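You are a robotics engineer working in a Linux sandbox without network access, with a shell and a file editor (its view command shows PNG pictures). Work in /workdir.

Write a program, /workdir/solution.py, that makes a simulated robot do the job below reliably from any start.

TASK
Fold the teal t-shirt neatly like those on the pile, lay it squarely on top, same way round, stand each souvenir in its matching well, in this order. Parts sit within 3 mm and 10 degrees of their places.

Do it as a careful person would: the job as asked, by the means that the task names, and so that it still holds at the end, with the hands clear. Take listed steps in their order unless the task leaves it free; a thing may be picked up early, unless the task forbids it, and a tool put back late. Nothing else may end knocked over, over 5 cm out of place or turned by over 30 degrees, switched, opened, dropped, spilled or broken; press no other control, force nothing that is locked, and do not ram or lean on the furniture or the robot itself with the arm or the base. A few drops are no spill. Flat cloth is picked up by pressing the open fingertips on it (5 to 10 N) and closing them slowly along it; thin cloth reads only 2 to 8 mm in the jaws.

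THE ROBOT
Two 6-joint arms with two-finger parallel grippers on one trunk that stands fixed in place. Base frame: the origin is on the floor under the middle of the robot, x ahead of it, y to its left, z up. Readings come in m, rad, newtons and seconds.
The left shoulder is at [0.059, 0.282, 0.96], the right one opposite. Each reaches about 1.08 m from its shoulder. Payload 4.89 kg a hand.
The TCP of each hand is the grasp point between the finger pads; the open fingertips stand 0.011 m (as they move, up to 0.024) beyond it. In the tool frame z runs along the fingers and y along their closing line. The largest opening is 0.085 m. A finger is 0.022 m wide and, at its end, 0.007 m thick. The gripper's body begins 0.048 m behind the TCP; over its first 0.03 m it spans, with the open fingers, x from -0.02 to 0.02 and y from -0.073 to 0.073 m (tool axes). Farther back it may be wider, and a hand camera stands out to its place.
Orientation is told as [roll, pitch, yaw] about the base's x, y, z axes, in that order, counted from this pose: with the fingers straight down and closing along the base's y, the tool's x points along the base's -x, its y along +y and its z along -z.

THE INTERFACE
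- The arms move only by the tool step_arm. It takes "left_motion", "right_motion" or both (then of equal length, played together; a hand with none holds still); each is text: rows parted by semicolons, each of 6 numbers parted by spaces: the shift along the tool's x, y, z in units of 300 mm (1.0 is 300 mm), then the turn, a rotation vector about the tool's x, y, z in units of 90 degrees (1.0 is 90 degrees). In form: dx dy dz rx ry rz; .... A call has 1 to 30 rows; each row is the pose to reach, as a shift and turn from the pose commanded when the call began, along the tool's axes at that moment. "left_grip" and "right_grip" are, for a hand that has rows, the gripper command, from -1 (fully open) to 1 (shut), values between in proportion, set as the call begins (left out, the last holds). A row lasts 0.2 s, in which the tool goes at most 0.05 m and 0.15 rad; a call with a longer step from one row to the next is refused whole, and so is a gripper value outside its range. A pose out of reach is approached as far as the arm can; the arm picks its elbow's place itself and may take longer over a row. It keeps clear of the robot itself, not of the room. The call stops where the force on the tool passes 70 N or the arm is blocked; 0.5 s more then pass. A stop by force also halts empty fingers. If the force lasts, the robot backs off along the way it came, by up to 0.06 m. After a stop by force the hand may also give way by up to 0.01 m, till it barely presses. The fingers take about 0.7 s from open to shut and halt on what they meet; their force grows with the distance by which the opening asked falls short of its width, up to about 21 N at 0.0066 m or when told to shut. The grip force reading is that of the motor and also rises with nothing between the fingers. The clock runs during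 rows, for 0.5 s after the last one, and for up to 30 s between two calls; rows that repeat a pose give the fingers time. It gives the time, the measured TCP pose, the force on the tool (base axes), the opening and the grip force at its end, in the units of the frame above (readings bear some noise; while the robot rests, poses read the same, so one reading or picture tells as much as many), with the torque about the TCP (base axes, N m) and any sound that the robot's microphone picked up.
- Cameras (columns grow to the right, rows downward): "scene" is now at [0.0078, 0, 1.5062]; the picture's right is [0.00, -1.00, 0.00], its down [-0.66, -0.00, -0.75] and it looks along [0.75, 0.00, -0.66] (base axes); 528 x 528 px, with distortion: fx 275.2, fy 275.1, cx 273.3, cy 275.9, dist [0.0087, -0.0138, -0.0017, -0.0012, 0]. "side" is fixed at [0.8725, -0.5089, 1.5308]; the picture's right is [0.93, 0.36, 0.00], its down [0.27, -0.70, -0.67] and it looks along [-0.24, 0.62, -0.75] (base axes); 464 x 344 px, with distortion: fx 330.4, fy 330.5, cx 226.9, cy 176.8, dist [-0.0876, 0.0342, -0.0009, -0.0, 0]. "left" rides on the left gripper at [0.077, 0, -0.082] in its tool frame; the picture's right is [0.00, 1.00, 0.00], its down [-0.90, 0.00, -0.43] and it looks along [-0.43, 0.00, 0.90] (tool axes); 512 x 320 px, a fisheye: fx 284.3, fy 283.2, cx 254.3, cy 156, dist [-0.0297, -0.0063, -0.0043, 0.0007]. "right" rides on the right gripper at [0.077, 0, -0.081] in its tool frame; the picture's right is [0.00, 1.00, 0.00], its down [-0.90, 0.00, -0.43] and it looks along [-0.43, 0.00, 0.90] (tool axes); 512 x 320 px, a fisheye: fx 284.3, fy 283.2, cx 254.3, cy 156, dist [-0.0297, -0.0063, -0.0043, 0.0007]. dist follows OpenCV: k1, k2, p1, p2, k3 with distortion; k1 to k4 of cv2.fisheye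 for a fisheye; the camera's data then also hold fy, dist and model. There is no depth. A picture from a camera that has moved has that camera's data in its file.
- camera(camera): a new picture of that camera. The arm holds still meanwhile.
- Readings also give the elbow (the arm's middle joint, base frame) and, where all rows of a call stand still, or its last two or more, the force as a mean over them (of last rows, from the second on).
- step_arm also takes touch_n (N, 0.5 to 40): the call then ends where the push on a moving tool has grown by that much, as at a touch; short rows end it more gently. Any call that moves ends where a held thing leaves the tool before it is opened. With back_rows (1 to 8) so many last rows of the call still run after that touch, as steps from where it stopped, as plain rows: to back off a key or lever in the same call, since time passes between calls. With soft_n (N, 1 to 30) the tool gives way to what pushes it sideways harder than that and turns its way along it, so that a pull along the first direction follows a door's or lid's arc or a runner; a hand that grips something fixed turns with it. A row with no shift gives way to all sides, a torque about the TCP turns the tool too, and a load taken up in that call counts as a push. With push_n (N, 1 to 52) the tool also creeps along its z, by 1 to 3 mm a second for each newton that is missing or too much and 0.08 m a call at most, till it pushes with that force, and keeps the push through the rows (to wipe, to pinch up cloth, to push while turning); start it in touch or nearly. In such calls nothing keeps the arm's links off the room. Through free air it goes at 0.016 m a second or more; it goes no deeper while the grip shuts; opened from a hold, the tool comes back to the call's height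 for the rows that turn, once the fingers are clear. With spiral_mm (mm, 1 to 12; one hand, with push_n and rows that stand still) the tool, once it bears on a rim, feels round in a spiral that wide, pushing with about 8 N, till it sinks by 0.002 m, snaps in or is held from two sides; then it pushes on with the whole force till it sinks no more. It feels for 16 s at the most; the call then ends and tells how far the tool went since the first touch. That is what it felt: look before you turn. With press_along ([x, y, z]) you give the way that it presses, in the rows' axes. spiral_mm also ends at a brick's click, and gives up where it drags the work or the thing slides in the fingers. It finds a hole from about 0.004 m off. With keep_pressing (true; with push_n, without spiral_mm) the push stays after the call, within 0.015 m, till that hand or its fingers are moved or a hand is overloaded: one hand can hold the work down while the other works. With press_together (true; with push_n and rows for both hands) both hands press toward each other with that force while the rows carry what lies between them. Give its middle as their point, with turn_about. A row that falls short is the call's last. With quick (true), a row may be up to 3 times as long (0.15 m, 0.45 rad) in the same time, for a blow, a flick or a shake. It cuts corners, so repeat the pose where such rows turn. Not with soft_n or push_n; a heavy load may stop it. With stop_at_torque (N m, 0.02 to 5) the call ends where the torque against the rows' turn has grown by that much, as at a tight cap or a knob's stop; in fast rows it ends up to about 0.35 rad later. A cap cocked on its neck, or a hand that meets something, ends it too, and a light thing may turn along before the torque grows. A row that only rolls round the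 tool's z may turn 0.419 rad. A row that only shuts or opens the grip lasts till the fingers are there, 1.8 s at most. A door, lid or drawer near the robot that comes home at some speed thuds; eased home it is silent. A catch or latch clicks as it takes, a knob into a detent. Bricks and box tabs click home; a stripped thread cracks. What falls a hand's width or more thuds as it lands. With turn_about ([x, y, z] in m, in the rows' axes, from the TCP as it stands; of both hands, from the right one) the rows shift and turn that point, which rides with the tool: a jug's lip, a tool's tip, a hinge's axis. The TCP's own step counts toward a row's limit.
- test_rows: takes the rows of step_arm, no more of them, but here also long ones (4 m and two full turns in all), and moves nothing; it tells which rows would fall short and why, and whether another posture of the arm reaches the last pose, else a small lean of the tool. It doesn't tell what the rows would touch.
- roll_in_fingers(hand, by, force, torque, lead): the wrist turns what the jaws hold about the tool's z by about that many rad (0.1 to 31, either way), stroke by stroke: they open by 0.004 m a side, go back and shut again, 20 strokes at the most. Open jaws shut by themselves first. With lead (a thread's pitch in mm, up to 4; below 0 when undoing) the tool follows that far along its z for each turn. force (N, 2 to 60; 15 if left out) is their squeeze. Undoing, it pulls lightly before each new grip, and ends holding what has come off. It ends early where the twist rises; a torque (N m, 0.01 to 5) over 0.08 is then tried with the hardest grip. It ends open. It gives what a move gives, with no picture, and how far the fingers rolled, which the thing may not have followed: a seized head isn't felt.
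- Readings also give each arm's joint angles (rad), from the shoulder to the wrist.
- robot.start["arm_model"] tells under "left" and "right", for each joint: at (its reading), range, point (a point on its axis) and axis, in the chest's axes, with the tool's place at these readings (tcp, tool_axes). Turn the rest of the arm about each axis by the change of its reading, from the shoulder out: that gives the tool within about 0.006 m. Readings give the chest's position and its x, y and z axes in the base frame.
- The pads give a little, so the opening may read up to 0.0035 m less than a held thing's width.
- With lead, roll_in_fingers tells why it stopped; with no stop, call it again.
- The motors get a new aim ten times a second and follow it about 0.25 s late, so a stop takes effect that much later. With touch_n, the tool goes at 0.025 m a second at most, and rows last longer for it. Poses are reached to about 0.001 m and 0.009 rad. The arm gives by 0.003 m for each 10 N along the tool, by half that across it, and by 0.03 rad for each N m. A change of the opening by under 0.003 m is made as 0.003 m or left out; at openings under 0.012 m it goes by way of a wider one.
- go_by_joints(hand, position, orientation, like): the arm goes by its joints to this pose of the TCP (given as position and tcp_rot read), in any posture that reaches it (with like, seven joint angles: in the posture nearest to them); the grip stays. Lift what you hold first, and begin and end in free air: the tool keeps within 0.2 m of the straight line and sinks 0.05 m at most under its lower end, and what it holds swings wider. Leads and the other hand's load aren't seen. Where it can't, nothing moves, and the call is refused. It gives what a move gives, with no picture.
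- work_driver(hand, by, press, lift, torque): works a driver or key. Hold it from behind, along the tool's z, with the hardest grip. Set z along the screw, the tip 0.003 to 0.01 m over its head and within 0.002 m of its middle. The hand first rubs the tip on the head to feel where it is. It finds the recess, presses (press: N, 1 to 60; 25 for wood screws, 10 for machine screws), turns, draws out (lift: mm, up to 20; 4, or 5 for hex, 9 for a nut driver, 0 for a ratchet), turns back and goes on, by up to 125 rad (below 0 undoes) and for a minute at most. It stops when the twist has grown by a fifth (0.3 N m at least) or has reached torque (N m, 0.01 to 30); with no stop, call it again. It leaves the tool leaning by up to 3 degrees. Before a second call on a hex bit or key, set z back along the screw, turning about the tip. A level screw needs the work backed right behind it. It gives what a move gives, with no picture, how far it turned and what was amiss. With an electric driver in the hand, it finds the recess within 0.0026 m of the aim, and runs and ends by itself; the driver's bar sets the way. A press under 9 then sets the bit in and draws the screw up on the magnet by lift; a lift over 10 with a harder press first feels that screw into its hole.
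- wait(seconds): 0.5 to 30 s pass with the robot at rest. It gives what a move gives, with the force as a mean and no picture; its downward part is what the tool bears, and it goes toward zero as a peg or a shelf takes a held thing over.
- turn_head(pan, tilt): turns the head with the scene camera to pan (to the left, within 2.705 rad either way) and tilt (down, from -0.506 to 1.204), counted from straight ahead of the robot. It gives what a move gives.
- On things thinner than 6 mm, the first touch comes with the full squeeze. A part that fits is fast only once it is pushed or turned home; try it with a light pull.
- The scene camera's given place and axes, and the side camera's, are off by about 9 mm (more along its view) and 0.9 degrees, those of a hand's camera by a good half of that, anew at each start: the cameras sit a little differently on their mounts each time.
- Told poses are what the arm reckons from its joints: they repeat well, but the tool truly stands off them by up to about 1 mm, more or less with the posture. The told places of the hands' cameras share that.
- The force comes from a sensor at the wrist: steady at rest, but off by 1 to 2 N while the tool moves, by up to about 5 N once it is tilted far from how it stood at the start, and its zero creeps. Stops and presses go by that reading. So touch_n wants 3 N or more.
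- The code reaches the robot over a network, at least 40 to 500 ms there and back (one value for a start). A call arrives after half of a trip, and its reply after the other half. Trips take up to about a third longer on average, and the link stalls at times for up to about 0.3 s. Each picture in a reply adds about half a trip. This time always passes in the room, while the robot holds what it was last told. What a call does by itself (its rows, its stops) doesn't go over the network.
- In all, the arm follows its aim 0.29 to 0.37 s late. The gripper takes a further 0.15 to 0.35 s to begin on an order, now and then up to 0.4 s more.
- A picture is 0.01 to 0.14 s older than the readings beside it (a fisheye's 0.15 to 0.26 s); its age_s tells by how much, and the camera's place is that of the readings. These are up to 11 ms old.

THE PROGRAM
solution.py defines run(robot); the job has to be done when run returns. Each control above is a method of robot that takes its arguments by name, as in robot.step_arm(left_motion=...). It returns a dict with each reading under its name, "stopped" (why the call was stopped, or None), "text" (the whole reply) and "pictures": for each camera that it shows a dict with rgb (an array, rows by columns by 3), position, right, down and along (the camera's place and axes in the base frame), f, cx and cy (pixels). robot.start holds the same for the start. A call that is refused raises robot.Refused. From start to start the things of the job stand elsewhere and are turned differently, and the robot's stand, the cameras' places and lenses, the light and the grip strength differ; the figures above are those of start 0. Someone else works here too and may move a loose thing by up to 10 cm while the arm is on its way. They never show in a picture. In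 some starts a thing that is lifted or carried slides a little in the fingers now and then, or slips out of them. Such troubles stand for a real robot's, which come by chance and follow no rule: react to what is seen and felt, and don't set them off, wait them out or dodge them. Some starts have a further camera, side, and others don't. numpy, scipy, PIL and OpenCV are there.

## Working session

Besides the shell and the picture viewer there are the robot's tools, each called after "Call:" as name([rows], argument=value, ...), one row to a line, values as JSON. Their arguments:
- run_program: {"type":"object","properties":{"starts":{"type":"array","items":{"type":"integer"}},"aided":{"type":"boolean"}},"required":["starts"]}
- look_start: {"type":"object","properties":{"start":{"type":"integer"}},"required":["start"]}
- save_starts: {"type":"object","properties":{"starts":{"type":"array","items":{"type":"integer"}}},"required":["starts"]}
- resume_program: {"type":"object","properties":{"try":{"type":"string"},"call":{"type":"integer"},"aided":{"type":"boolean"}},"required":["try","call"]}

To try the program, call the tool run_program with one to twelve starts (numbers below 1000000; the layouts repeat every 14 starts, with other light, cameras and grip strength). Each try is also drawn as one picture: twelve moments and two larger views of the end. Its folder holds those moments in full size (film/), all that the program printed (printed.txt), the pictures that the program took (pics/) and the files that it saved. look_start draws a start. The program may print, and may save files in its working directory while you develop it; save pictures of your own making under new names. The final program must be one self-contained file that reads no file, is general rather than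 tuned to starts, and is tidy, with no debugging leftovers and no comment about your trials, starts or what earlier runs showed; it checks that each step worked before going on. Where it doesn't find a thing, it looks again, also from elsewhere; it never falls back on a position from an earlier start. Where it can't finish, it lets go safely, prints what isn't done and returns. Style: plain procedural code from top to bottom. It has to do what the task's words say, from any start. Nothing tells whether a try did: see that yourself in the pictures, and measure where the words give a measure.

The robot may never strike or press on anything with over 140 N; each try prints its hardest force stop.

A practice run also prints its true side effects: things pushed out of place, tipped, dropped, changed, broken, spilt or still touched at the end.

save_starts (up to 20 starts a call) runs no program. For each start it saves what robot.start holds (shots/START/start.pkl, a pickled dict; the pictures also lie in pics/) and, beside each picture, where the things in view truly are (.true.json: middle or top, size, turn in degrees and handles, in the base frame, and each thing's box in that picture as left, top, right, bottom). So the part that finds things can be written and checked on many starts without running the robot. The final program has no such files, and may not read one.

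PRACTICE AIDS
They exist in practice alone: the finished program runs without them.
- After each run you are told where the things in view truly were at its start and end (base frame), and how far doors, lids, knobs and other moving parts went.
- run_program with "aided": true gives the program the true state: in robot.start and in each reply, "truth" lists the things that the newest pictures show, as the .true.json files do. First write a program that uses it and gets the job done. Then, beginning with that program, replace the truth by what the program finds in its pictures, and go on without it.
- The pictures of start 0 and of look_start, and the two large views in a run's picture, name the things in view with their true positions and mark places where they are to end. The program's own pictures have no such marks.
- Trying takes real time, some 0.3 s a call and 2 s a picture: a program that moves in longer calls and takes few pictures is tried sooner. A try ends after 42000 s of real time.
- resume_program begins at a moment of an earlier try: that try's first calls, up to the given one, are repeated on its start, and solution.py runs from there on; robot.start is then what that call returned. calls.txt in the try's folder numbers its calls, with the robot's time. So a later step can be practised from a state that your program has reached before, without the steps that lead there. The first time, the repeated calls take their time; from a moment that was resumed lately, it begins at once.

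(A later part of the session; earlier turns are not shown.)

```bash
cd /workdir && cat src/c_things.py src/d_carry.py
```

```text
# ---------------------------------------------------------------- the stand and the souvenirs

def block(x, y, *heights):
    return [(a * x / 2, b * y / 2, z) for z in heights for a in (-1, 1) for b in (-1, 1)]


def turned(*rings):
    return [(r * np.cos(a), r * np.sin(a), z) for r, z in rings for a in np.arange(16) * np.pi / 8]


STAND_SIZE, STAND_TOP, WELL_DEPTH = (0.096, 0.144), TABLE + 0.014, 0.006
UPRIGHT = np.eye(3)

# shape: corners of the hull, from the middle of the foot. widths: across x and y, or one for a round part.
# grip: height of the fingertips. well, hole: middle and size in the stand. falls: how it lies when toppled.
SOUVENIRS = {
    'house': dict(shape=block(0.036, 0.024, 0, 0.0225) + block(0.036, 0, 0.036), widths=(0.036, 0.024), grip=0.012,
                  well=(0, 0), hole=(0.0375, 0.0255), falls=[(1.571, 0, 0), (0, 1.571, 0)]),
    'cube': dict(shape=block(0.023, 0.023, 0, 0.025) + block(0.025, 0.025, 0.001, 0.024), widths=(0.025, 0.025),
                 grip=0.012, well=(0.0225, 0.045), hole=(0.0265, 0.0265), falls=[]),
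    'vase': dict(shape=turned((0.010, 0), (0.013, 0.015), (0.013, 0.020), (0.009, 0.046)), widths=(0.026,),
                 grip=0.012, well=(0.0225, -0.045), hole=(0.0215,), falls=[(1.571, 0, 0)]),
    'pawn': dict(shape=turned((0.0135, 0), (0.0135, 0.005), (0.0105, 0.037), (0.006, 0.0405), (0, 0.044)),
                 widths=(0.020,), grip=0.024, well=(-0.0225, 0.045), hole=(0.0295,), falls=[(1.68, 0, 0)]),
    'tower': dict(shape=block(0.016, 0.016, 0, 0.040) + block(0, 0, 0.054), widths=(0.016, 0.016), grip=0.022,
                  well=(-0.0225, -0.045), hole=(0.0175, 0.0175), falls=[(1.571, 0, 0)]),
}


def placed(points, where, z):
    """Points of a thing's own frame with the thing at (x, y, yaw) and the height z."""
    return np.asarray(points, float) @ spin(UP * where[2]).T + level(where, z)


def well_rims(names):
    """Points round the rims of these souvenirs' wells, and points a little onward, in the stand's frame."""
    points, onward = [], []
    for part in (SOUVENIRS[name] for name in names):
        for k in range(16):
            angle = k * np.pi / 8 if len(part['hole']) == 1 else k // 4 * np.pi / 2
            out, along = heading(angle), heading(angle - np.pi / 2)
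            if len(part['hole']) == 1:
                point = out * part['hole'][0] / 2
            else:
                point = (out + along * (k % 4 - 1.5) * 0.45) * vec(*part['hole'], 0) / 2
            points.append(point + vec(*part['well'], 0))
            onward.append(points[-1] + along * 0.001)
    return np.array(points), np.array(onward)


def top_view(picture, image, box, step, z):
    """An image as it lies on the level plane z, and the places of the cells. box is (x0, x1, y0, y1)."""
    xs, ys = np.arange(box[0], box[1], step), np.arange(box[2], box[3], step)
    places = np.stack(np.broadcast_arrays(xs[:, None], ys[None], z), -1)
    return sample(image, project(picture, places)), places


def fit_stand(picture, guess):
    """The stand's (x, y, yaw) near a guess, by the rims of its empty wells, and the names of the wells that fit."""
    def rims(names):
        points = well_rims(names)
        return lambda where: [project(picture, placed(p, where, STAND_TOP)) for p in points]

    names = [name for name in SOUVENIRS if name not in state['seated']]
    outline, points = rims(names), well_rims(names)[0]
    side = 1.5 * normals_of(*outline(guess))
    turns = (-0.08, -0.04, 0, 0.04, 0.08) if len(names) > 2 else (0,)
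    trials = guess + np.array(list(product(np.arange(-7, 8) * 0.0016, np.arange(-7, 8) * 0.0016, turns)))
    pixels = project(picture, np.array([placed(points, where, STAND_TOP) for where in trials]))
    contrast = np.clip(sample(picture['light'], pixels + side) - sample(picture['light'], pixels - side), -0.15, 0.15)
    where = trials[contrast.sum(axis=1).argmax()]
    for least in (0.6, 0.75):
        if names:
            where, on_edge = edge_fit(picture['light'], rims(names), where, vec(*where[:2], where[2] if names[1:] else guess[2]),
                                      vec(0.005, 0.005, 0.01), (3, 2, 1.5), 0.04)
            names = [name for name, share in zip(names, on_edge.reshape(-1, 16).mean(axis=1)) if share >= least]
    return where, names


def find_stand(picture):
    """The stand's (x, y, yaw), or None."""
    wood = (picture['red'] > 0.06) & (picture['red'] < 0.27) & (np.abs(picture['blue'] - 0.05) < 0.2)
    view, places = top_view(picture, wood & (picture['light'] > -0.8), (0.55, 1.25, -0.4, 0.7), 0.002, STAND_TOP)
    fits = []
    for patch in blobs(morph(morph(view > 0.5, cv2.MORPH_OPEN, 3), cv2.MORPH_CLOSE, 9), 1200)[:3]:
        middle, size, angle = cv2.minAreaRect(places[patch][:, :2].astype(np.float32))
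        if 0.12 < max(size) < 0.19:
            yaw = np.radians(angle) + (np.pi / 2 if size[0] > size[1] else 0)
            fits += [fit_stand(picture, vec(*middle, yaw + flip)) for flip in (0, np.pi)]
    where, wells = max(fits, key=lambda fit: len(fit[1]), default=(None, []))
    return where if len(wells) >= max(4 - len(state['seated']), 1) else None


def own_fingers(picture):
    """Where a hand camera sees its own fingers, with a margin."""
    dark = morph((picture['light'] < -0.85) & (np.abs(picture['red']) < 0.3), cv2.MORPH_OPEN, 3)
    fingers = sum((patch for patch in blobs(dark, 500) if patch[-1].any()), np.zeros(dark.shape)) > 0
    return morph(fingers, cv2.MORPH_DILATE, 7)


def teal(picture):
    """Where the picture shows the shirts' colour."""
    r, g, b = cv2.split(cv2.GaussianBlur(picture['rgb'].astype(np.float32), (0, 0), 0.7))
    return (r < 0.72 * g - 1) & (r < 0.66 * b + 3) & (b > 0.72 * g) & (picture['blue'] < 0.62 - 0.1 * picture['red']) & (g > 14)


def masks_of(picture, name):
    """Where the picture shows a souvenir's colour; for the white pawn at several levels, to part it from glare."""
    red, blue, light = picture['red'], picture['blue'], picture['light']
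    purple = (blue > 0.3) & (red > 0.03) & (red < 0.12 + 0.4 * blue)
    yellow = (blue < -0.2) & (red > 0.0) & (red < 0.2 - 0.15 * blue)
    if name == 'cube':
        return [yellow]
    if name == 'tower':
        return [purple & ~own_fingers(picture)]
    if name == 'pawn':
        grey = (red < 0.03) & (red > -0.22) & (light > -0.6) & ~morph(own_fingers(picture), cv2.MORPH_DILATE, 7)
        return [grey & (blue > least) for least in (0.15, 0.2, 0.24, 0.28, 0.32)]
    house = morph((red + 0.3 * blue > 0.8) & ~purple, cv2.MORPH_OPEN, 5)
    vase = morph((red > 0.42) & (blue < -0.3) & (red < 0.8) & ~yellow, cv2.MORPH_OPEN, 5)
    far = [cv2.distanceTransform((~core).astype(np.uint8), cv2.DIST_L2, 3) for core in (house, vase)]
    mine, other = far if name == 'house' else far[::-1]
    return [(red > 0.27) & ~purple & ~yellow & (mine < other) & (mine < 45)]


def fit_silhouette(picture, patch, shape, z, yaws):
    """(misfit in m, (x, y, yaw)) of a convex shape on the level z whose silhouette is the patch."""
    ways = np.array([heading(a)[:2] for a in np.arange(24) * np.pi / 12]).T
    pixels = pixels_of(patch)
    reach = (pixels @ ways).max(axis=0)
    middle = on_level(picture, pixels.mean(axis=0), z + np.mean(shape, axis=0)[2])[0]

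    def misses(values):
        return (project(picture, placed(shape, values, z + 0.0014)) @ ways).max(axis=0) + values[3] - reach

    fits = []
    for yaw in yaws:
        guess = vec(middle[0], middle[1], yaw, -0.6)
        values = solve(misses, guess, guess, vec(0.02, 0.02, 1.0, 0.25), max(1.5, np.sqrt(len(pixels)) / 30), 5)
        misfit = np.sqrt(np.mean(misses(values) ** 2) + 0.25 * (values[3] - guess[3]) ** 2)
        fits.append((misfit * np.linalg.norm(middle - picture['position']) / picture['f'], tuple(values[:3])))
    return min(fits)


def resting(name, rest):
    """A souvenir's hull as it rests in the attitude `rest`, and how far that lifts the middle of its foot."""
    shape = np.array(SOUVENIRS[name]['shape']) @ rest.T
    return shape - UP * shape[:, 2].min(), -shape[:, 2].min()


def patches_of(picture, name):
    """The patches in a picture that have a souvenir's colour and about its size."""
    cloth = teal(picture)
    for patch in (p for mask in masks_of(picture, name) for p in blobs(morph(mask, cv2.MORPH_OPEN, 3), 50)[:20]):
        spot = on_level(picture, pixels_of(patch).mean(axis=0), TABLE + 0.02)[0]
        area = patch.sum() * (np.linalg.norm(spot - picture['position']) / picture['f']) ** 2
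        if 0.5 < spot[0] < 1.25 and 0.00018 < area < 0.003 and not at_border(patch):
            rim = morph(patch, cv2.MORPH_DILATE, 15) & ~morph(patch, cv2.MORPH_DILATE, 7)
            paler = np.median(picture['blue'][patch]) - np.median(picture['blue'][rim])
            if cloth[rim].mean() < 0.8 and (name != 'pawn' or paler > 0.13):
                yield patch


def floor_under(picture, patch):
    """The height of what a thing in the picture stands on: the stand or the table."""
    if 'stand' not in state:
        return TABLE
    spot = on_level(picture, pixels_of(patch).mean(axis=0), STAND_TOP + 0.015)[0]
    inside = np.abs((spot - level(state['stand'], 0)) @ spin(UP * state['stand'][2]))[:2] < np.array(STAND_SIZE) / 2
    return STAND_TOP if inside.all() else TABLE


def find_souvenir(picture, name):
    """A souvenir, upright or toppled: dict of where (x, y, yaw), rest, floor and misfit; or None."""
    part, fits = SOUVENIRS[name], []
    period = np.pi if name == 'house' else np.pi / 2 if len(part['widths']) == 2 else 0.1
    was_upright = name not in state or state[name]['rest'] is UPRIGHT
    for patch in patches_of(picture, name):
        floor = floor_under(picture, patch)
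        for rest in [UPRIGHT] + [spin(fall) for fall in part['falls']]:
            yaws = np.arange(0, period, np.pi / 6) if rest is UPRIGHT else np.arange(8) * np.pi / 4
            misfit, where = fit_silhouette(picture, patch, resting(name, rest)[0], floor, yaws)
            misfit += 0.0003 * ((rest is UPRIGHT) != was_upright)
            fits.append(dict(where=vec(*where), rest=rest, floor=floor, misfit=misfit))
            if misfit < 0.0005 and was_upright:
                break
    best = min(fits, key=lambda fit: fit['misfit'], default=None)
    return best if best and best['misfit'] < 0.0022 else None


def well_of(name):
    """(x, y, yaw) of a souvenir's well."""
    stand = state['stand']
    return vec(*placed(vec(*SOUVENIRS[name]['well'], 0), stand, 0)[:2], stand[2])


def looks_seated(picture, name):
    """Whether the picture shows the souvenir where it would be, standing in its well."""
    shape = placed(SOUVENIRS[name]['shape'], well_of(name), STAND_TOP - WELL_DEPTH + 0.0014)
    hull = cv2.convexHull(np.round(project(picture, shape)).astype(np.int32))
    expected = cv2.fillConvexPoly(np.zeros(picture['red'].shape, np.uint8), hull, 1)
    beyond = cv2.distanceTransform(1 - expected, cv2.DIST_L2, 3) * np.linalg.norm(shape[0] - picture['position']) / picture['f']
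    for patch in patches_of(picture, name):
        log('seated?', name, np.percentile(beyond[patch], 98), patch.sum() / max(expected.sum(), 1))  #D
        if np.percentile(beyond[patch], 98) < 0.0035 and patch.sum() > 0.4 * expected.sum():
            return True
    return False


def table_edges(picture):
    """The table's near edge (x) and its left end (y)."""
    bare = (np.abs(picture['red']) < 0.09) & (np.abs(picture['blue']) < 0.2) & (picture['light'] > -0.8)
    view, places = top_view(picture, bare, (0.4, 1.0, -0.3, 0.8), 0.003, TABLE)
    top = blobs(morph(view > 0.5, cv2.MORPH_OPEN, 5), 100)[0]
    near = [places[top[:, j], j, 0].min() for j in range(top.shape[1]) if top[:, j].any() and abs(places[0, j, 1]) < 0.3]
    left = [places[i, top[i], 1].max() for i in range(top.shape[0]) if top[i].any() and 0.62 < places[i, 0, 0] < 0.9]
    return np.median(near), np.percentile(left, 60)


# ---------------------------------------------------------------- finding and moving rigid things

VIEWPOINTS = [(0.68, 0.22), (0.68, 0.0), (0.86, 0.3), (0.84, 0.05), (0.66, 0.42), (0.68, -0.22), (0.84, -0.2),
              (0.8, 0.5)]


def make_way(hand):
    """Send the other hand to its rest."""
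    other = OTHER[hand]
    if np.linalg.norm(aim(other)[0] - rest_pose(other)[0]) > 0.05:
        travel({other: rest_pose(other)}, 0.9)


def view_from(x, y):
    """A picture of the table from a hand above this place."""
    hand = 'left' if y > -0.1 else 'right'
    make_way(hand)
    spot = vec(x, y, 1.0)
    yaw = 0.5 * outward(hand, spot)
    travel({hand: (spot, down(yaw, max(least_tilt(hand, spot, yaw) or 0, 0.05)))}, 0.9, {hand: WIDE}, settle=2)
    return photo(hand)


def looking_at(hand, point, height, yaw=None, aside=0.3):
    """The steepest pose from which a hand's camera, so high over a point, sees it clear of the fingers."""
    yaw = outward(hand, point) if yaw is None else yaw
    for lean in np.arange(0.2, 1.2, 0.05):
        axes = down(yaw, lean - aside)
        pose = point + (UP - heading(yaw) * np.tan(lean)) * height - axes @ vec(0.077, 0, -0.082), axes
        if reachable(hand, *pose):
            break
    return pose


def survey(names):
    """Look from one place after another till the named souvenirs, or the stand, have been seen."""
    missing = list(names)
    for x, y in VIEWPOINTS:
        picture = view_from(x, y)
        for name in list(missing):
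            found = find_stand(picture) if name == 'stand' else find_souvenir(picture, name)
            if found is not None:
                state[name] = found
                missing.remove(name)
                compare(name)  #D
        if not missing:
            return
    raise Setback('cannot find the ' + ' and the '.join(missing))


def hand_hull(gap):
    """Points on the fingers, the gripper's body and its camera, in tool axes."""
    sections = ((tip_depth(gap), 0.0075, 0.011), (0.005, 0.009, 0.011), (-0.012, 0.014, 0.011), (-0.025, 0.03, 0.015),
                (-0.045, 0.04, 0.02))
    fingers = [(x * half, s * (gap / 2 + y * out), z) for z, out, half in sections
               for s in (-1, 1) for x in (-1, 0, 1) for y in (0, 0.5, 1)]
    body = [(x, y, -0.06) for x in (-0.035, 0, 0.035) for y in (-0.04, 0, 0.04)]
    camera = [(x, y, z) for x, z in ((0.059, -0.07), (0.095, -0.088), (0.082, -0.117), (0.077, -0.079))
              for y in (-0.02, 0, 0.02)]
    return np.array(fingers + body + camera)


def obstacles(skip):
    """What stands on the table, as rows of x, y, yaw, half length, half width and top."""
    rows = [(*state['stand'], STAND_SIZE[0] / 2, STAND_SIZE[1] / 2, STAND_TOP)] if skip != 'stand' else []
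    for name in SOUVENIRS:
        if name != skip:
            shape = resting(name, state[name]['rest'])[0]
            low, high = shape.min(axis=0), shape.max(axis=0)
            middle = placed((low + high) / 2, state[name]['where'], 0)
            rows.append((*middle[:2], state[name]['where'][2], *(high - low)[:2] / 2, state[name]['floor'] + high[2]))
< truncated lines 292-313 >
...er):
    """Where a pose gets to when it rides with a frame from `before` to `after`."""
    turn = after[1] @ before[1].T
    return after[0] + turn @ (pose[0] - before[0]), turn @ pose[1]


def grasps(name):
    """Tool poses and widths that take a souvenir between level fingers, the most upright first."""
    part, (origin, axes) = SOUVENIRS[name], frame_of(name, state[name])
    widths = part['widths']
    middle = origin + axes[:, 2] * (part['grip'] + 0.008)
    lowest = state[name]['floor'] + (part['grip'] if state[name]['rest'] is UPRIGHT else 0.003)
    for tilt in (0, 0.15, -0.15, 0.3, -0.3, 0.45, -0.45, 0.6, -0.6, 0.72, -0.72, -0.85, -1.0):
        for k in range(0, 24, 6 if len(widths) == 2 else 1):
            closing, width = axes @ heading(k * np.pi / 12), widths[k // 6 % len(widths)]
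            if abs(closing[2]) < 0.05:
                tool = down(bearing(closing) - np.pi / 2, tilt)
                tip = middle + tool[:, 2] * 0.008
                tip[2] = max(tip[2], lowest + 0.011 * abs(np.sin(tilt)))
                yield tips_at(tip, tool, width), width


def backed(pose, length=0.065):
    """The pose drawn back along the fingers."""
    return pose[0] - pose[1][:, 2] * length, pose[1]


def serves(hand, pose, rise):
    """Whether a hand reaches a pose and so far above it, clear of the table and of the other arm at rest."""
    p, axes = pose
    return SIDE[hand] * p[1] > -0.2 and axes[2, 2] < -0.55 and reachable(hand, p, axes) and reachable(hand, p + UP * rise, axes)


def plan_carry(name, spots):
    """The roomiest and most upright way to take a souvenir to one of the spots (best first), or None."""
    boxes, here, best = obstacles(name), frame_of(name, state[name]), None
    for pick, width in grasps(name):
        tilt = np.arccos(np.clip(-pick[1][2, 2], -1, 1))
        if best and best['score'] > 1.2 - tilt:
            break
        able = [hand for hand in HANDS if serves(hand, pick, 0.03)]
        gap = max(width, 0.028 * (name == 'pawn')) + 0.014
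        clear = room(pick[0] + hand_hull(gap) @ pick[1].T, boxes) if able else -1
        for rank, spot in enumerate(spots if clear > -0.012 else []):
            put = carried(pick, here, frame_of(name, spot))
            for hand in able:
                if serves(hand, put, 0.06):
                    least = min(clear, room(put[0] + hand_hull(width + 0.008) @ put[1].T, boxes), 0.006)
                    rolls = abs(posture(hand, *pick)[3]) + abs(posture(hand, *put)[3])
                    score = 240 * least - tilt - 0.05 * rolls - 0.02 * rank
                    if least > (0.0005 if 'well' in spot else -0.012) and (not best or score > best['score']):
                        best = dict(score=score, hand=hand, pick=pick, put=put, width=width, gap=gap, spot=spot)
            if best and best['spot'] is spot and best['pick'] is pick:
                break
    return best


def free_spots(name, xs, ys, nearest, rest=UPRIGHT, yaws=None):
    """Places on the table with room for a souvenir and the fingers, nearest to a point first."""
    boxes = obstacles(name)
    places = [vec(x, y, TABLE + 0.05) for x in xs for y in ys]
    boxes[:, 5] = 2.0
    places = sorted((p for p in places if room(p[None], boxes) > 0.042), key=lambda p: dist(p, nearest))[:10]
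    return [dict(where=vec(p[0], p[1], yaw), rest=rest, floor=TABLE) for p in places
            for yaw in ([state[name]['where'][2]] if yaws is None else yaws)]


def plan_step(name, spots):
    """A carry to the spots, or else one that stands the souvenir up or brings it where both hands reach."""
    now = state[name]
    plan = plan_carry(name, spots) if now['rest'] is UPRIGHT and now['floor'] == TABLE else None
    middle = np.arange(state['near'] + 0.08, 0.86, 0.025), np.arange(-0.08, 0.36, 0.025)
    turns = np.arange(8) * np.pi / 4
    if now['rest'] is not UPRIGHT:
        plan = plan_carry(name, free_spots(name, *middle, (0.75, 0.15), UPRIGHT, turns))
    if plan is None:
        # A toppled one is laid with its foot away from the robot, so that tilted fingers can stand it up.
        foot = bearing(-now['rest'][:, 2]) if now['rest'] is not UPRIGHT else None
        yaws = now['where'][2] + vec(0.7, -0.7, 0) if foot is None else -foot + vec(0, -0.5, 0.5, -1.2, 1.2)
        plan = plan_carry(name, free_spots(name, *middle, (0.75, 0.05), now['rest'], yaws))
    if plan is None:
        raise Setback('cannot reach the ' + name)
    return plan


def holding(hand, width):
    return abs(opening(hand) - width) < 0.0045


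def take(name, plan):
    """Look at a souvenir from close by and grasp it. Returns the tool's pose, or None if that has to be redone."""
    hand, planned = plan['hand'], frame_of(name, state[name])
    make_way(hand)
    travel({hand: backed(plan['pick'])}, 0.84, {hand: plan['gap']}, settle=2)
    found = find_souvenir(photo(hand), name)
    if found is None:
        relocate(name, hand)
        return None
    if found['misfit'] > 0.0012 > state[name]['misfit'] and dist(middle_of(name, found), middle_of(name, state[name])) < 0.015:
        found = state[name]
    elif len(SOUVENIRS[name]['widths']) == 1 and found['rest'] is UPRIGHT:
        found['where'][2] = state[name]['where'][2]
    elif found['rest'] is UPRIGHT:
        period = np.pi if name == 'house' else np.pi / 2
        found['where'][2] = state[name]['where'][2] + wrap(found['where'][2] - state[name]['where'][2], period)
    state[name] = found
    compare(name)  #D
    seen = frame_of(name, found)
    if np.linalg.norm(seen[0] - planned[0]) > 0.012 or angle_between(seen[1], planned[1]) > 0.35:
        return None
    pick = carried(plan['pick'], planned, seen)
    move({hand: backed(pick, 0.04)}, 0.12)
    if move({hand: pick}, 0.025, touch_n=8):
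        grip({hand: 0.0})
        log('took', name, opening(hand), force(hand))  #D
        if holding(hand, plan['width']):
            return pick
    let_go(hand, plan['gap'])
    return None


def let_go(hand, gap):
    """Open the fingers and draw them back."""
    grip({hand: gap}, 2)
    move({hand: backed(aim(hand))}, 0.2, settle=2)


def bring(hand, name, put, above=0.0):
    """Carry what the hand holds to above a pose, clear of all that stands along the way. Tells if it still holds it."""
    boxes, start, width = obstacles(name), aim(hand), opening(hand)
    way = np.linspace(start[0], put[0], 20)
    passed = [box[5] for box in boxes if min(dist(p, box) for p in way) < 0.06 + np.hypot(box[3], box[4])]
    height = max(passed + [TABLE]) + 0.015 + max(start[0][2] - state[name]['floor'], 0.04)
    travel({hand: raised(hand, put, max(height, put[0][2] + above))}, height, speed=0.22, settle=2)
    return opening(hand) > width - 0.004


def set_down(hand, put):
    """Lower what the hand holds till it bears on something. Returns how far above the pose that was."""
    move({hand: (put[0] + UP * 0.012, put[1])}, 0.12)
    move({hand: (put[0] - UP * 0.005, put[1])}, 0.025, touch_n=4)
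    return measured(hand)[0][2] - put[0][2]


def look_at_stand(hand, well=None):
    """Measure the stand anew from where the hand is. Tells whether it was seen, with the named well."""
    picture = photo(hand)
    where, wells = fit_stand(picture, state['stand'])
    log('stand wells', wells)  #D
    if not (well in wells if well else len(wells) >= max(3 - len(state['seated']), 1)):
        where = find_stand(picture)
    if where is not None:
        where[2] = state['stand'][2] + wrap(where[2] - state['stand'][2])
        state['stand'] = where
        compare('stand')  #D
    for name in state['seated']:
        state[name]['where'] = well_of(name)
    return where is not None


def insert(hand, name, put):
    """Lower a held souvenir into its well, feeling round for the well if it bears on the rim."""
    for _ in range(3):
        before = level(state['stand'], 0), spin(UP * state['stand'][2])
        if not look_at_stand(hand, name):
            return False
        after = level(state['stand'], 0), spin(UP * state['stand'][2])
        put = carried(put, before, after)
        if dist(before[0], after[0]) < 0.01 or not reachable(hand, *put):
            break
        travel({hand: raised(hand, put, aim(hand)[0][2])}, aim(hand)[0][2], speed=0.2, settle=2)
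    if not reachable(hand, *put):
        return False
    move({hand: (put[0] + UP * 0.045, put[1])}, 0.15)
    above = set_down(hand, put)
    log('insert', name, 'above', above, force(hand)); inspect(hand, name)  #D
    if above > 0.003:
        play({hand: [aim(hand)] * 3}, push_n=8, spiral_mm=4, press_along=list(aim(hand)[1].T @ -UP))
        above = measured(hand)[0][2] - put[0][2]
        log('spiral', name, 'above', above, measured(hand)[0] - put[0], force(hand)); inspect(hand, name)  #D
    return above < 0.003


def relocate(name, hand):
    """Find a souvenir again: from where the hand is, from above its last place, or else from all over the table."""
    found = find_souvenir(photo(hand), name)
    if found is None:
        travel({hand: looking_at(hand, level(aim(hand)[0], TABLE), 0.24)}, 0.86, {hand: WIDE}, settle=2)
        found = find_souvenir(photo(hand), name)
    if found is None:
        survey([name])
    else:
        state[name] = found
        compare(name)  #D


def carry(name, spots):
    """One step of a souvenir toward the spots: look, grasp, carry, set down, let go and look again."""
    plan = plan_step(name, spots)
    hand, spot = plan['hand'], plan['spot']
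    log('plan', name, hand, plan['score'], 'tilt', [round(np.degrees(np.arccos(min(1, -plan[k][1][2, 2])))) for k in ('pick', 'put')], spot['where'], 'well' in spot)  #D
    pick = take(name, plan)
    if pick is None:
        return
    put = carried(pick, frame_of(name, state[name]), frame_of(name, spot))
    held = bring(hand, name, put, 0.065 * ('well' in spot))
    inserted = held and 'well' in spot and insert(hand, name, put)
    if held and 'well' in spot and not inserted:
        move({hand: raised(hand, aim(hand), aim(hand)[0][2] + 0.03)}, 0.1)
        held, spot, put = bring(hand, name, pick), state[name], pick
    if not held:
        travel({hand: looking_at(hand, level(aim(hand)[0], TABLE), 0.24)}, 0.86, {hand: WIDE}, settle=2)
    else:
        if not inserted:
            set_down(hand, put)
        let_go(hand, plan['width'] + 0.009)
        state[name] = dict(spot, where=well_of(name) if inserted else spot['where'], misfit=0.002)
    if inserted and not looks_seated(photo(hand), name):
        travel({hand: looking_at(hand, level(well_of(name), STAND_TOP), 0.2)}, 0.86, {hand: WIDE}, settle=2)
        look_at_stand(hand)
        inserted = looks_seated(photo(hand), name)
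    if inserted:
        state['seated'].append(name)
    else:
        relocate(name, hand)


def seat(name):
    """Stand a souvenir in its well."""
    for _ in range(7):
        well, count = well_of(name), {'house': 2, 'cube': 4, 'tower': 4}.get(name, 12)
        yaws = sorted(well[2] + np.arange(count) * 2 * np.pi / count, key=lambda a: abs(wrap(a - state[name]['where'][2])))
        carry(name, [dict(where=vec(*well[:2], yaw), rest=UPRIGHT, floor=STAND_TOP - WELL_DEPTH, well=True) for yaw in yaws])
        if name in state['seated']:
            return
    raise Setback('the %s is not in its well' % name)


def stand_grasp(where, end, yaw, tilt):
    """The tool pose with one finger in the stand's middle well and the other beyond one of its ends."""
    tip = placed(vec(0, end * 0.0425, 0), where, TABLE + 0.0085 + 0.011 * abs(np.sin(tilt)))
    return tips_at(tip, down(where[2] + yaw, tilt), 0.06)


def plan_slide(goal):
    """The hand and the grasp that slide the stand farthest toward the goal, and how far that is."""
    here, boxes, plans = state['stand'], obstacles('stand'), []
    for hand, end, yaw, tilt in product(HANDS, (-1, 1), (0, np.pi), (0, 0.15, -0.15, 0.3, -0.3, 0.45, -0.45)):
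        share = -0.1
        for trial in np.linspace(0, 1, 11):
            p, axes = stand_grasp(here + (goal - here) * trial, end, yaw, tilt)
            if not serves(hand, (p, axes), 0.02) or room(p + hand_hull(0.072) @ axes.T, boxes) < 0.003:
                break
            share = trial
        if share > 0:
            roll = posture(hand, *stand_grasp(here, end, yaw, tilt))[3]
            plans.append((10 * share - abs(tilt) - 0.1 * abs(roll), hand, (end, yaw, tilt), share))
    if not plans:
        raise Setback('cannot reach the stand')
    return max(plans)[1:]


def slide_stand(goal, tolerance):
    """Slide the stand to (x, y, yaw)."""
    for _ in range(6):
        planned = state['stand']
        goal = vec(goal[0], goal[1], planned[2] + wrap(goal[2] - planned[2]))
        if dist(planned, goal) < tolerance and abs(goal[2] - planned[2]) < 10 * tolerance:
            return
        hand, grasp, share = plan_slide(goal)
        log('slide', hand, grasp, share)  #D
        make_way(hand)
        travel({hand: backed(stand_grasp(planned, *grasp), 0.08)}, 0.86, {hand: 0.072}, settle=2)
        if look_at_stand(hand) and dist(state['stand'], planned) < 0.015:
            pick, end = stand_grasp(state['stand'], *grasp), planned + (goal - planned) * share
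            move({hand: [backed(pick, 0.04), backed(pick, 0.012)]}, 0.15)
            if move({hand: pick}, 0.025, touch_n=5):
                grip({hand: 0.0})
                log('stand held', opening(hand), force(hand))  #D
                if holding(hand, 0.059):
                    move({hand: stand_grasp(end, *grasp)}, 0.15, 0.5)
                    state['stand'] = end
            let_go(hand, 0.072)
        if not look_at_stand(hand):
            survey(['stand'])
    raise Setback('the stand will not slide')


def lane_distance(p, a, b):
    """Distance of a point from the stretch between two others."""
    way = np.subtract(b[:2], a[:2])
    share = np.clip(np.subtract(p[:2], a[:2]) @ way / max(way @ way, 1e-9), 0, 1)
    return dist(p, a[:2] + way * share)


def clear_lane(goal, border):
    """Park at the near left every souvenir that is right of the border or in the stand's way to the goal."""
    def in_the_way(p, margin):
        return p[1] < border + margin or lane_distance(p, state['stand'], goal) < 0.11 + margin

    for _ in range(16):
        names = [name for name in SOUVENIRS if in_the_way(state[name]['where'], 0) or state[name]['rest'] is not UPRIGHT]
        if not names:
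            return
        name = max(names, key=lambda n: room(level(state[n]['where'], TABLE + 0.02)[None], obstacles(n) + [0, 0, 0, 0, 0, 1]))
        xs, ys = np.arange(state['near'] + 0.05, 1.0, 0.015), np.arange(border + 0.015, state['left'] - 0.04, 0.015)
        spots = [spot for x in xs for spot in free_spots(name, [x], ys, (x, border)) if not in_the_way(spot['where'], 0.01)]
        carry(name, sorted(spots, key=lambda spot: dist(spot['where'], (state['near'], border + 0.05)))[:12])
    raise Setback('cannot clear the table')
```

```bash
cd /workdir && cat src/e_pile.py src/f_cloth.py
```

```text
# ---------------------------------------------------------------- the pile

# A folded shirt from its fold to its collar and across. The pile's yaw is the way that the collars point.
FOLDED, PILE_TOP = (0.244, 0.215), TABLE + 0.041
FOLDED_OUTLINE = ((0.108, 0), (0.108, 0.087), (0.083, 0.102), (0, 0.103), (-0.102, 0.092), (-0.112, 0))


def find_pile(picture, top):
    """The pile's (x, y, yaw) or None, and whether all of it is in view. The print shows on top, toward the fold."""
    cloth = teal(picture)
    shape = [(x, side * y, z) for x, y in FOLDED_OUTLINE for side in (-1, 1) for z in (0.02, top - TABLE - 0.01)]
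    along, across = np.mgrid[-0.08:0.08:0.003, -0.07:0.07:0.003]
    for patch in blobs(morph(cloth, cv2.MORPH_OPEN, 5), 2500)[:3]:
        misfit, where = fit_silhouette(picture, patch, shape, TABLE, np.arange(8) * np.pi / 4)
        printed = 1 - sample(cloth, project(picture, placed(np.stack([along, across, 0 * along], -1), where, top - 0.01)))
        log('pile fit', misfit, vec(*where), printed.mean(), at_border(patch))  #D
        if misfit < (0.0055 if top == PILE_TOP else 0.012) and printed.mean() > 0.05:
            quarters = np.round(bearing([(printed * along).sum(), (printed * across).sum()]) / (np.pi / 2))
            yaw = wrap(where[2] + (quarters + 2) * np.pi / 2)
            return vec(*fit_silhouette(picture, patch, shape, TABLE, [yaw])[1]), not at_border(patch)
    return None, False


def look_at_pile(top=PILE_TOP):
    """Measure the pile from above its last known place, or else look for it along the table."""
    places = [state.get('pile', (0.82, -0.6)), (0.75, -0.7), (0.8, -0.35), (0.9, -0.6), (0.8, -0.1)]
    make_way('right')
    for place in places:
        for _ in range(3):
            travel({'right': looking_at('right', level(place, top), 0.4, aside=0.38)}, 0.95, {'right': WIDE}, settle=2)
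            where, whole = find_pile(photo('right'), top)
            if where is None:
                break
            state['pile'] = where
            compare('pile')  #D
            if whole and dist(where, place) < 0.07:
                return where
            place = where
    raise Setback('cannot find the pile')


def drag_pile(goal):
    """Draw the bare pile toward (x, y, yaw) under the right hand's open fingertips."""
    start = state['pile']
    turn = wrap(goal[2] - start[2])
    yaw = outward('right', start) - 0.5 * turn
    tilt = max(least_tilt('right', level(p, PILE_TOP), yaw + a, 0.01) or 0 for p, a in ((start, 0), (goal, turn)))
    first, last = (tips_at(level(p, PILE_TOP + 0.011 * np.sin(tilt)), down(yaw + a, tilt), WIDE)
                   for p, a in ((start, 0), (goal, turn)))
    travel({'right': (first[0] + UP * 0.012, first[1])}, 0.86, {'right': WIDE})
    if not move({'right': (first[0] - UP * 0.012, first[1])}, 0.025, touch_n=5):
        rise = measured('right')[0][2] - first[0][2]
        log('drag', start, goal, 'rise', rise, force('right'))  #D
        move({'right': (last[0] + UP * rise, last[1])}, 0.12, 0.4, push_n=6, press_along=list(first[1].T @ -UP))
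        log('dragged', measured('right')[0] - last[0], force('right'))  #D
        state['pile'] = goal
    move({'right': raised('right', aim('right'), 0.83)})


def shove(face, length, turn, slack):
    """Tool poses that push the pile from behind along its own heading `face`, turning it on the way; or None.

    Two open fingertips bear on the lowest shirt, off the middle when they are to turn it.
    """
    here, half = state['pile'], FOLDED[face % 2] / 2 - slack
    yaw, aside = here[2] + face * np.pi / 2, -0.05 * np.sign(turn) * (abs(turn) > 0.07)
    for lean, flip in product((0.45, 0.35, 0.25, 0.15), (0, np.pi)):
        poses, middle = [], level(here, TABLE + 0.005 + 0.011 * np.sin(lean))
        for k, back in enumerate([0.03] + [0] * 5):
            share = max(k - 1, 0) / 4
            middle = middle + heading(yaw + turn * (share - 0.125)) * length / 4 * (k > 1)
            way = yaw + turn * share
            tip = middle - heading(way) * (half + back + 0.011 * np.cos(lean)) + heading(way + np.pi / 2) * aside
            poses.append(tips_at(tip, down(way + flip, lean * np.cos(flip)), WIDE))
        if all(reachable('right', p + UP * 0.02, axes) for p, axes in poses):
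            return poses
    return None


def push_pile(goal, top):
    """Push the pile to (x, y, yaw) by its sides, without touching what lies on it."""
    slack = np.zeros(4)
    for _ in range(10):
        here = state['pile']
        turn = wrap(goal[2] - here[2])
        left = [(goal - here)[:2] @ heading(goal[2] + face * np.pi / 2)[:2] for face in range(4)]
        faces = [face for face in (1, 3, 0, 2) if left[face] > (0.04 if abs(turn) > 0.07 else 0.01)]
        for face in faces or [int(np.argmax(left))] * int(abs(turn) > 0.07):
            length = min(max(left[face], 0.04), 0.3 * abs(turn)) if abs(turn) > 0.07 else left[face]
            length -= 0.012 * (length > 0.05 and abs(turn) <= 0.07 and slack[face] == 0)
            poses = shove(face, length, np.clip(turn, -length / 0.3, length / 0.3), slack[face])
            if poses:
                break
        else:
            break
        log('shove', face, length, turn, slack, 'left', np.array(left))  #D
        travel({'right': poses[0]}, 0.87, {'right': WIDE})
        move({'right': poses[1:]}, 0.1, 0.4)
        log('shoved', force('right'))  #D
        move({'right': backed(aim('right'), 0.03)})
        way = heading(here[2] + face * np.pi / 2 + np.clip(turn, -length / 0.3, length / 0.3) / 2)
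        state['pile'] = here + way * length
        short = length - (look_at_pile(top) - here)[:2] @ way[:2]
        slack[face] += np.clip(short, -0.015, 0.015) if abs(turn) <= 0.07 else 0
    return dist(state['pile'], goal) < 0.03 and abs(wrap(goal[2] - state['pile'][2])) < 0.2

# ---------------------------------------------------------------- seeing and holding cloth

MIDDLE = -0.02
WORK_AREA = (0.46, 1.16, -0.34, 0.4)


def cloth_points(pictures, box=WORK_AREA, z=TABLE + 0.003):
    """The places that the shirt covers, each judged by the picture that sees it best."""
    votes = 0
    for picture in pictures:
        bare = (np.abs(picture['red']) < 0.15) & (np.abs(picture['blue']) < 0.25) & (picture['light'] > -1.0)
        view, places = top_view(picture, teal(picture) - 1.0 * bare, box, 0.002, z)
        votes = votes + view / np.linalg.norm(places - picture['position'], axis=-1) ** 6
    patches = blobs(morph(morph(votes > 0, cv2.MORPH_CLOSE, 3), cv2.MORPH_OPEN, 3), 100)
    if not patches:
        raise Setback('the shirt is not in view')
    return places[binary_fill_holes(patches[0])] * [1, 1, 0]


def look_at_cloth(x=0.78, y=MIDDLE):
    """Pictures from both hands, side by side above a place."""
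    travel({hand: within_reach(hand, (vec(x, y + SIDE[hand] * 0.15, 1.07), down(-SIDE[hand] * np.pi / 2, -0.08)))
            for hand in HANDS}, settle=2)
    return [photo(hand) for hand in HANDS]


def corner(points, way):
    """The cloth's farthest tip along a direction, and the direction from there into the cloth."""
    apart = np.linalg.norm(points - points[np.argmax(points @ way)], axis=1)
    tip = points[(apart < 0.015) & (points @ way > (points @ way).max() - 0.002)].mean(axis=0)
    return tip, unit(points[apart < 0.045].mean(axis=0) - tip)


def holds(hand):
    return 0.0008 < opening(hand) < 0.02


def tips(hand):
    p, axes = aim(hand)
    return p + axes[:, 2] * tip_depth(0)


def pinch_pose(hand, spot, across, gap, floor=TABLE):
    """The pose with the open fingertips on a spot, closing across a direction as nearly as the arm's reach allows."""
    out = outward(hand, spot)
    for share, tilt in product((1, 0.7, 0.4, 0), np.arange(0, 0.9, 0.04)):
        yaw = out + wrap(bearing(across) - out, np.pi) * share
        tip = level(spot, floor + 0.011 * np.sin(tilt)) + heading(yaw) * min(0.03 * tilt, 0.007)
        p, axes = tips_at(tip, down(yaw, tilt), gap)
        if reachable(hand, p, axes) and reachable(hand, p + UP * 0.04, axes):
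            return p, axes
    raise Setback('the shirt is out of reach')


def hover(poses, gap):
    above = {hand: (p + UP * 0.04, axes) for hand, (p, axes) in poses.items()}
    if not travel(above, 0.85, {hand: gap for hand in poses}, settle=2):
        raise Setback('the arms were held up')


def pinch(poses):
    """From just above, press the open fingertips on the cloth, close them and lift. Returns the hands that missed."""
    free = {hand: force(hand)[2] for hand in poses}
    move({hand: [(p + UP * z, axes) for z in (0.012, 0.004, -0.0007)] for hand, (p, axes) in poses.items()}, 0.15, settle=1)
    for _ in range(4):
        push = {hand: force(hand)[2] - free[hand] for hand in poses}
        log('press', np.array(list(push.values())), np.array([1000 * (aim(h)[0][2] - poses[h][0][2]) for h in push]))  #D
        if all(5 < value < 11 for value in push.values()):
            break
        move({hand: (aim(hand)[0] + UP * (push[hand] - 7.5) * 0.00035, aim(hand)[1]) for hand in poses}, settle=1)
    for rows in (3, 2, 2):
        grip({hand: 0.0 for hand in poses}, rows)
        log('closed', {h: (opening(h), float(force(h)[2]), state['reading'][h + '_gripper_force']) for h in poses})  #D
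        if all(opening(hand) < 0.007 for hand in poses):
            break
    move({hand: (aim(hand)[0] + UP * 0.015, aim(hand)[1]) for hand in poses}, 0.1)
    log('lifted', {h: opening(h) for h in poses})  #D
    return [hand for hand in poses if not holds(hand)]


def pinch_corners(corners, bite=0.014, gap=0.045):
    """Pinch tips of the cloth (hand -> tip and inward direction), each after a look from close by."""
    for attempt in range(3):
        hover({hand: pinch_pose(hand, tip + inward * bite, inward, gap) for hand, (tip, inward) in corners.items()}, gap)
        poses = {}
        for hand, (tip, inward) in corners.items():
            box = tip[0] - 0.07, tip[0] + 0.07, tip[1] - 0.07, tip[1] + 0.07
            tip = corner(cloth_points([photo(hand)], box), -inward)[0]
            log('corner', hand, corners[hand][0], tip, inward); true_corner(tip)  #D
            corners[hand] = tip, inward
            poses[hand] = pinch_pose(hand, tip + inward * (bite + 0.005 * attempt), inward, gap)
        corners = {hand: corners[hand] for hand in pinch(poses)}
        if not corners:
            return
    raise Setback('cannot pinch the shirt')


def held_at(hand, tip, yaw, tilt):
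    """The pose with the shut fingertips at a place, tilted at least so far and as far as the reach needs."""
    while tilt < 1.3 and posture(hand, *tips_at(tip, down(yaw, tilt)))[0] > 0.803:
        tilt += 0.03
    return tips_at(tip, down(yaw, tilt))


def both(x, height, width, inward, tilt, y=MIDDLE):
    """Poses of both hands abreast, turned toward each other."""
    return {hand: held_at(hand, vec(x, y + SIDE[hand] * width / 2, TABLE + height), -SIDE[hand] * inward, tilt) for hand in HANDS}


def haul(steps, speed=0.22, settle=0):
    """Move hands that hold cloth through steps (hand -> pose), and check that they still hold it."""
    done = move({hand: [step[hand] for step in steps] for hand in steps[0]}, speed, 0.7, settle=settle)
    if not all(holds(hand) for hand in steps[0]):
        raise Setback('the shirt slipped out')
    if not done:
        raise Setback('the arms were held up')


def release(hands, gap=0.04):
    """Open the fingers and lift them off the cloth."""
    grip({hand: gap for hand in hands}, 2)
    move({hand: (aim(hand)[0] + UP * 0.03 - aim(hand)[1][:, 2] * 0.03, aim(hand)[1]) for hand in hands}, 0.15)


def draw_taut(x, height, least, most, inward, tilt):
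    """Hold the shirt up and draw the hands apart till it pulls. Returns a width with a little slack."""
    haul([both(x, height, least, inward, tilt)], settle=2)
    log('before taut', least, force('left'), force('right'))  #D
    move(both(x, height, most, inward, tilt), 0.025, touch_n=3)
    log('taut', dist(tips('left'), tips('right')), force('left'), force('right'), opening('left'), opening('right')); views('taut')  #D
    return dist(tips('left'), tips('right')) - 0.012


def lay_away(length, end, width, inward):
    """Lay the shirt, hanging so long, on the table while the hands move away to x = end."""
    start = end - length - 0.03
    haul([both(start, length + 0.04, width, inward, 0.6)], settle=3)
    haul([both(start + length * share, length * (1 - share) + 0.03, width, inward, 0.6 - 0.3 * share) for share in (0, 0.5, 0.8, 1)]
         + [both(end, 0.014, width, inward, 0.3)], 0.2)


# ---------------------------------------------------------------- opening the shirt out

def pick_up(ways):
    """Pinch with the right hand the first tip of the shirt that it reaches, looking along these headings."""
    points = cloth_points(look_at_cloth(y=-0.1), (0.5, 1.16, -0.4, 0.4))
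    for way in ways:
        tip, inward = corner(points, heading(way))
        if dist(tip, arm_base('right')) < 1.0 and tip[0] > state['near'] + 0.02:
            make_way('right')
            return pinch_corners({'right': (tip, inward)}, 0.02)
    raise Setback('the shirt is out of reach')


def string_out():
    """Hang the shirt from the right hand and lay it from right to left like a rope. Returns its two ends."""
    make_way('right')
    lift = held_at('right', level(tips('right'), TABLE + 0.25), 0.6, 0.5)
    haul([{'right': lift}, {'right': held_at('right', vec(0.78, -0.29, TABLE + 0.62), 0.6, 0.9)}], 0.24, settle=4)
    views('hang')  #D
    rope = [(vec(0.78, -0.29, 0.57), 0.9), (vec(0.81, -0.03, 0.3), 0.7), (vec(0.83, 0.22, 0.04), 0.4), (vec(0.83, 0.25, 0.014), 0.4)]
    haul([{'right': held_at('right', tip + UP * TABLE, 0.7, tilt)} for tip, tilt in rope], 0.24)
    release(['right'])
    travel({'right': (vec(0.78, MIDDLE - 0.15, 1.07), down(1.2))})
    points = cloth_points(look_at_cloth())
    views('rope')  #D
    return {'left': corner(points, LEFT), 'right': corner(points, heading(-1.15))}


def near_corners(points):
    return {hand: corner(points, unit(LEFT * SIDE[hand] - AHEAD)) for hand in HANDS}


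def shows_hem(points):
    """Whether the cloth ends toward the robot in a straight edge between two square corners, as wide as the hem."""
    left, right = (tip for tip, _ in near_corners(points).values())
    across, half = unit(left - right), dist(left, right) / 2
    aside, inward = np.abs((points - (left + right) / 2) @ across), (points - left) @ np.cross(across, UP)
    band = inward < 0.13
    inside = band & (inward > -0.02) & (aside < half + 0.035)
    filled, stray = (inside & (aside < half)).sum() * 0.002 ** 2 / (0.26 * half), (band & ~inside).sum() * 0.002 ** 2
    log('hem?', 2 * half, filled, stray * 1e4)  #D
    return 0.14 < half < 0.185 and filled > 0.9 and stray < 0.0009


def take_hem():
    """Take the shirt by two tips and lay it out, till the hem shows; then hold it up by the hem. Returns the width."""
    if not holds('right'):
        pick_up(np.radians([90, 135, 180, -135, -90]))
    corners = string_out()
    for _ in range(3):
        apart = dist(corners['left'][0], corners['right'][0])
        log('tips', apart)  #D
        pinch_corners(corners, 0.018)
        width = draw_taut(0.78, 0.39, min(apart, 0.53) - 0.03, 0.58, 1.0, 0.5)
        if width < 0.42:
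            break
        DEV['tag'] = 'spread'  #D
        lay_away(0.35, state['near'] + 0.42, width, 0.6)
        release(HANDS)
        points = cloth_points(look_at_cloth())
        views('spread')  #D
        corners = near_corners(points)
        if shows_hem(points):
            apart = dist(corners['left'][0], corners['right'][0])
            DEV['tag'] = 'hem'  #D
            pinch_corners(corners)
            haul([both(0.76, 0.25, apart - 0.035, 0.7, 0.4)])
            return draw_taut(0.7, 0.53, apart - 0.035, 0.34, 0.7, 0.7)
        other = min(HANDS, key=lambda hand: (corners[hand][0] - LEFT * MIDDLE) @ (LEFT * SIDE[hand] - AHEAD))
        corners[other] = corner(points, LEFT * SIDE[other])
    raise Setback('the shirt stays tangled')


def shows_print():
    """Whether the shirt, hanging by its hem, shows its print to the robot."""
    top = (tips('left') + tips('right')) / 2
    across, below = np.mgrid[-0.07:0.07:0.003, 0.23:0.38:0.003]
    picture = photo('scene')
    printed = 1 - sample(teal(picture), project(picture, top + np.stack([0 * below, across, -below], -1))).mean()
    log('print', printed)  #D
    return printed > 0.08
```

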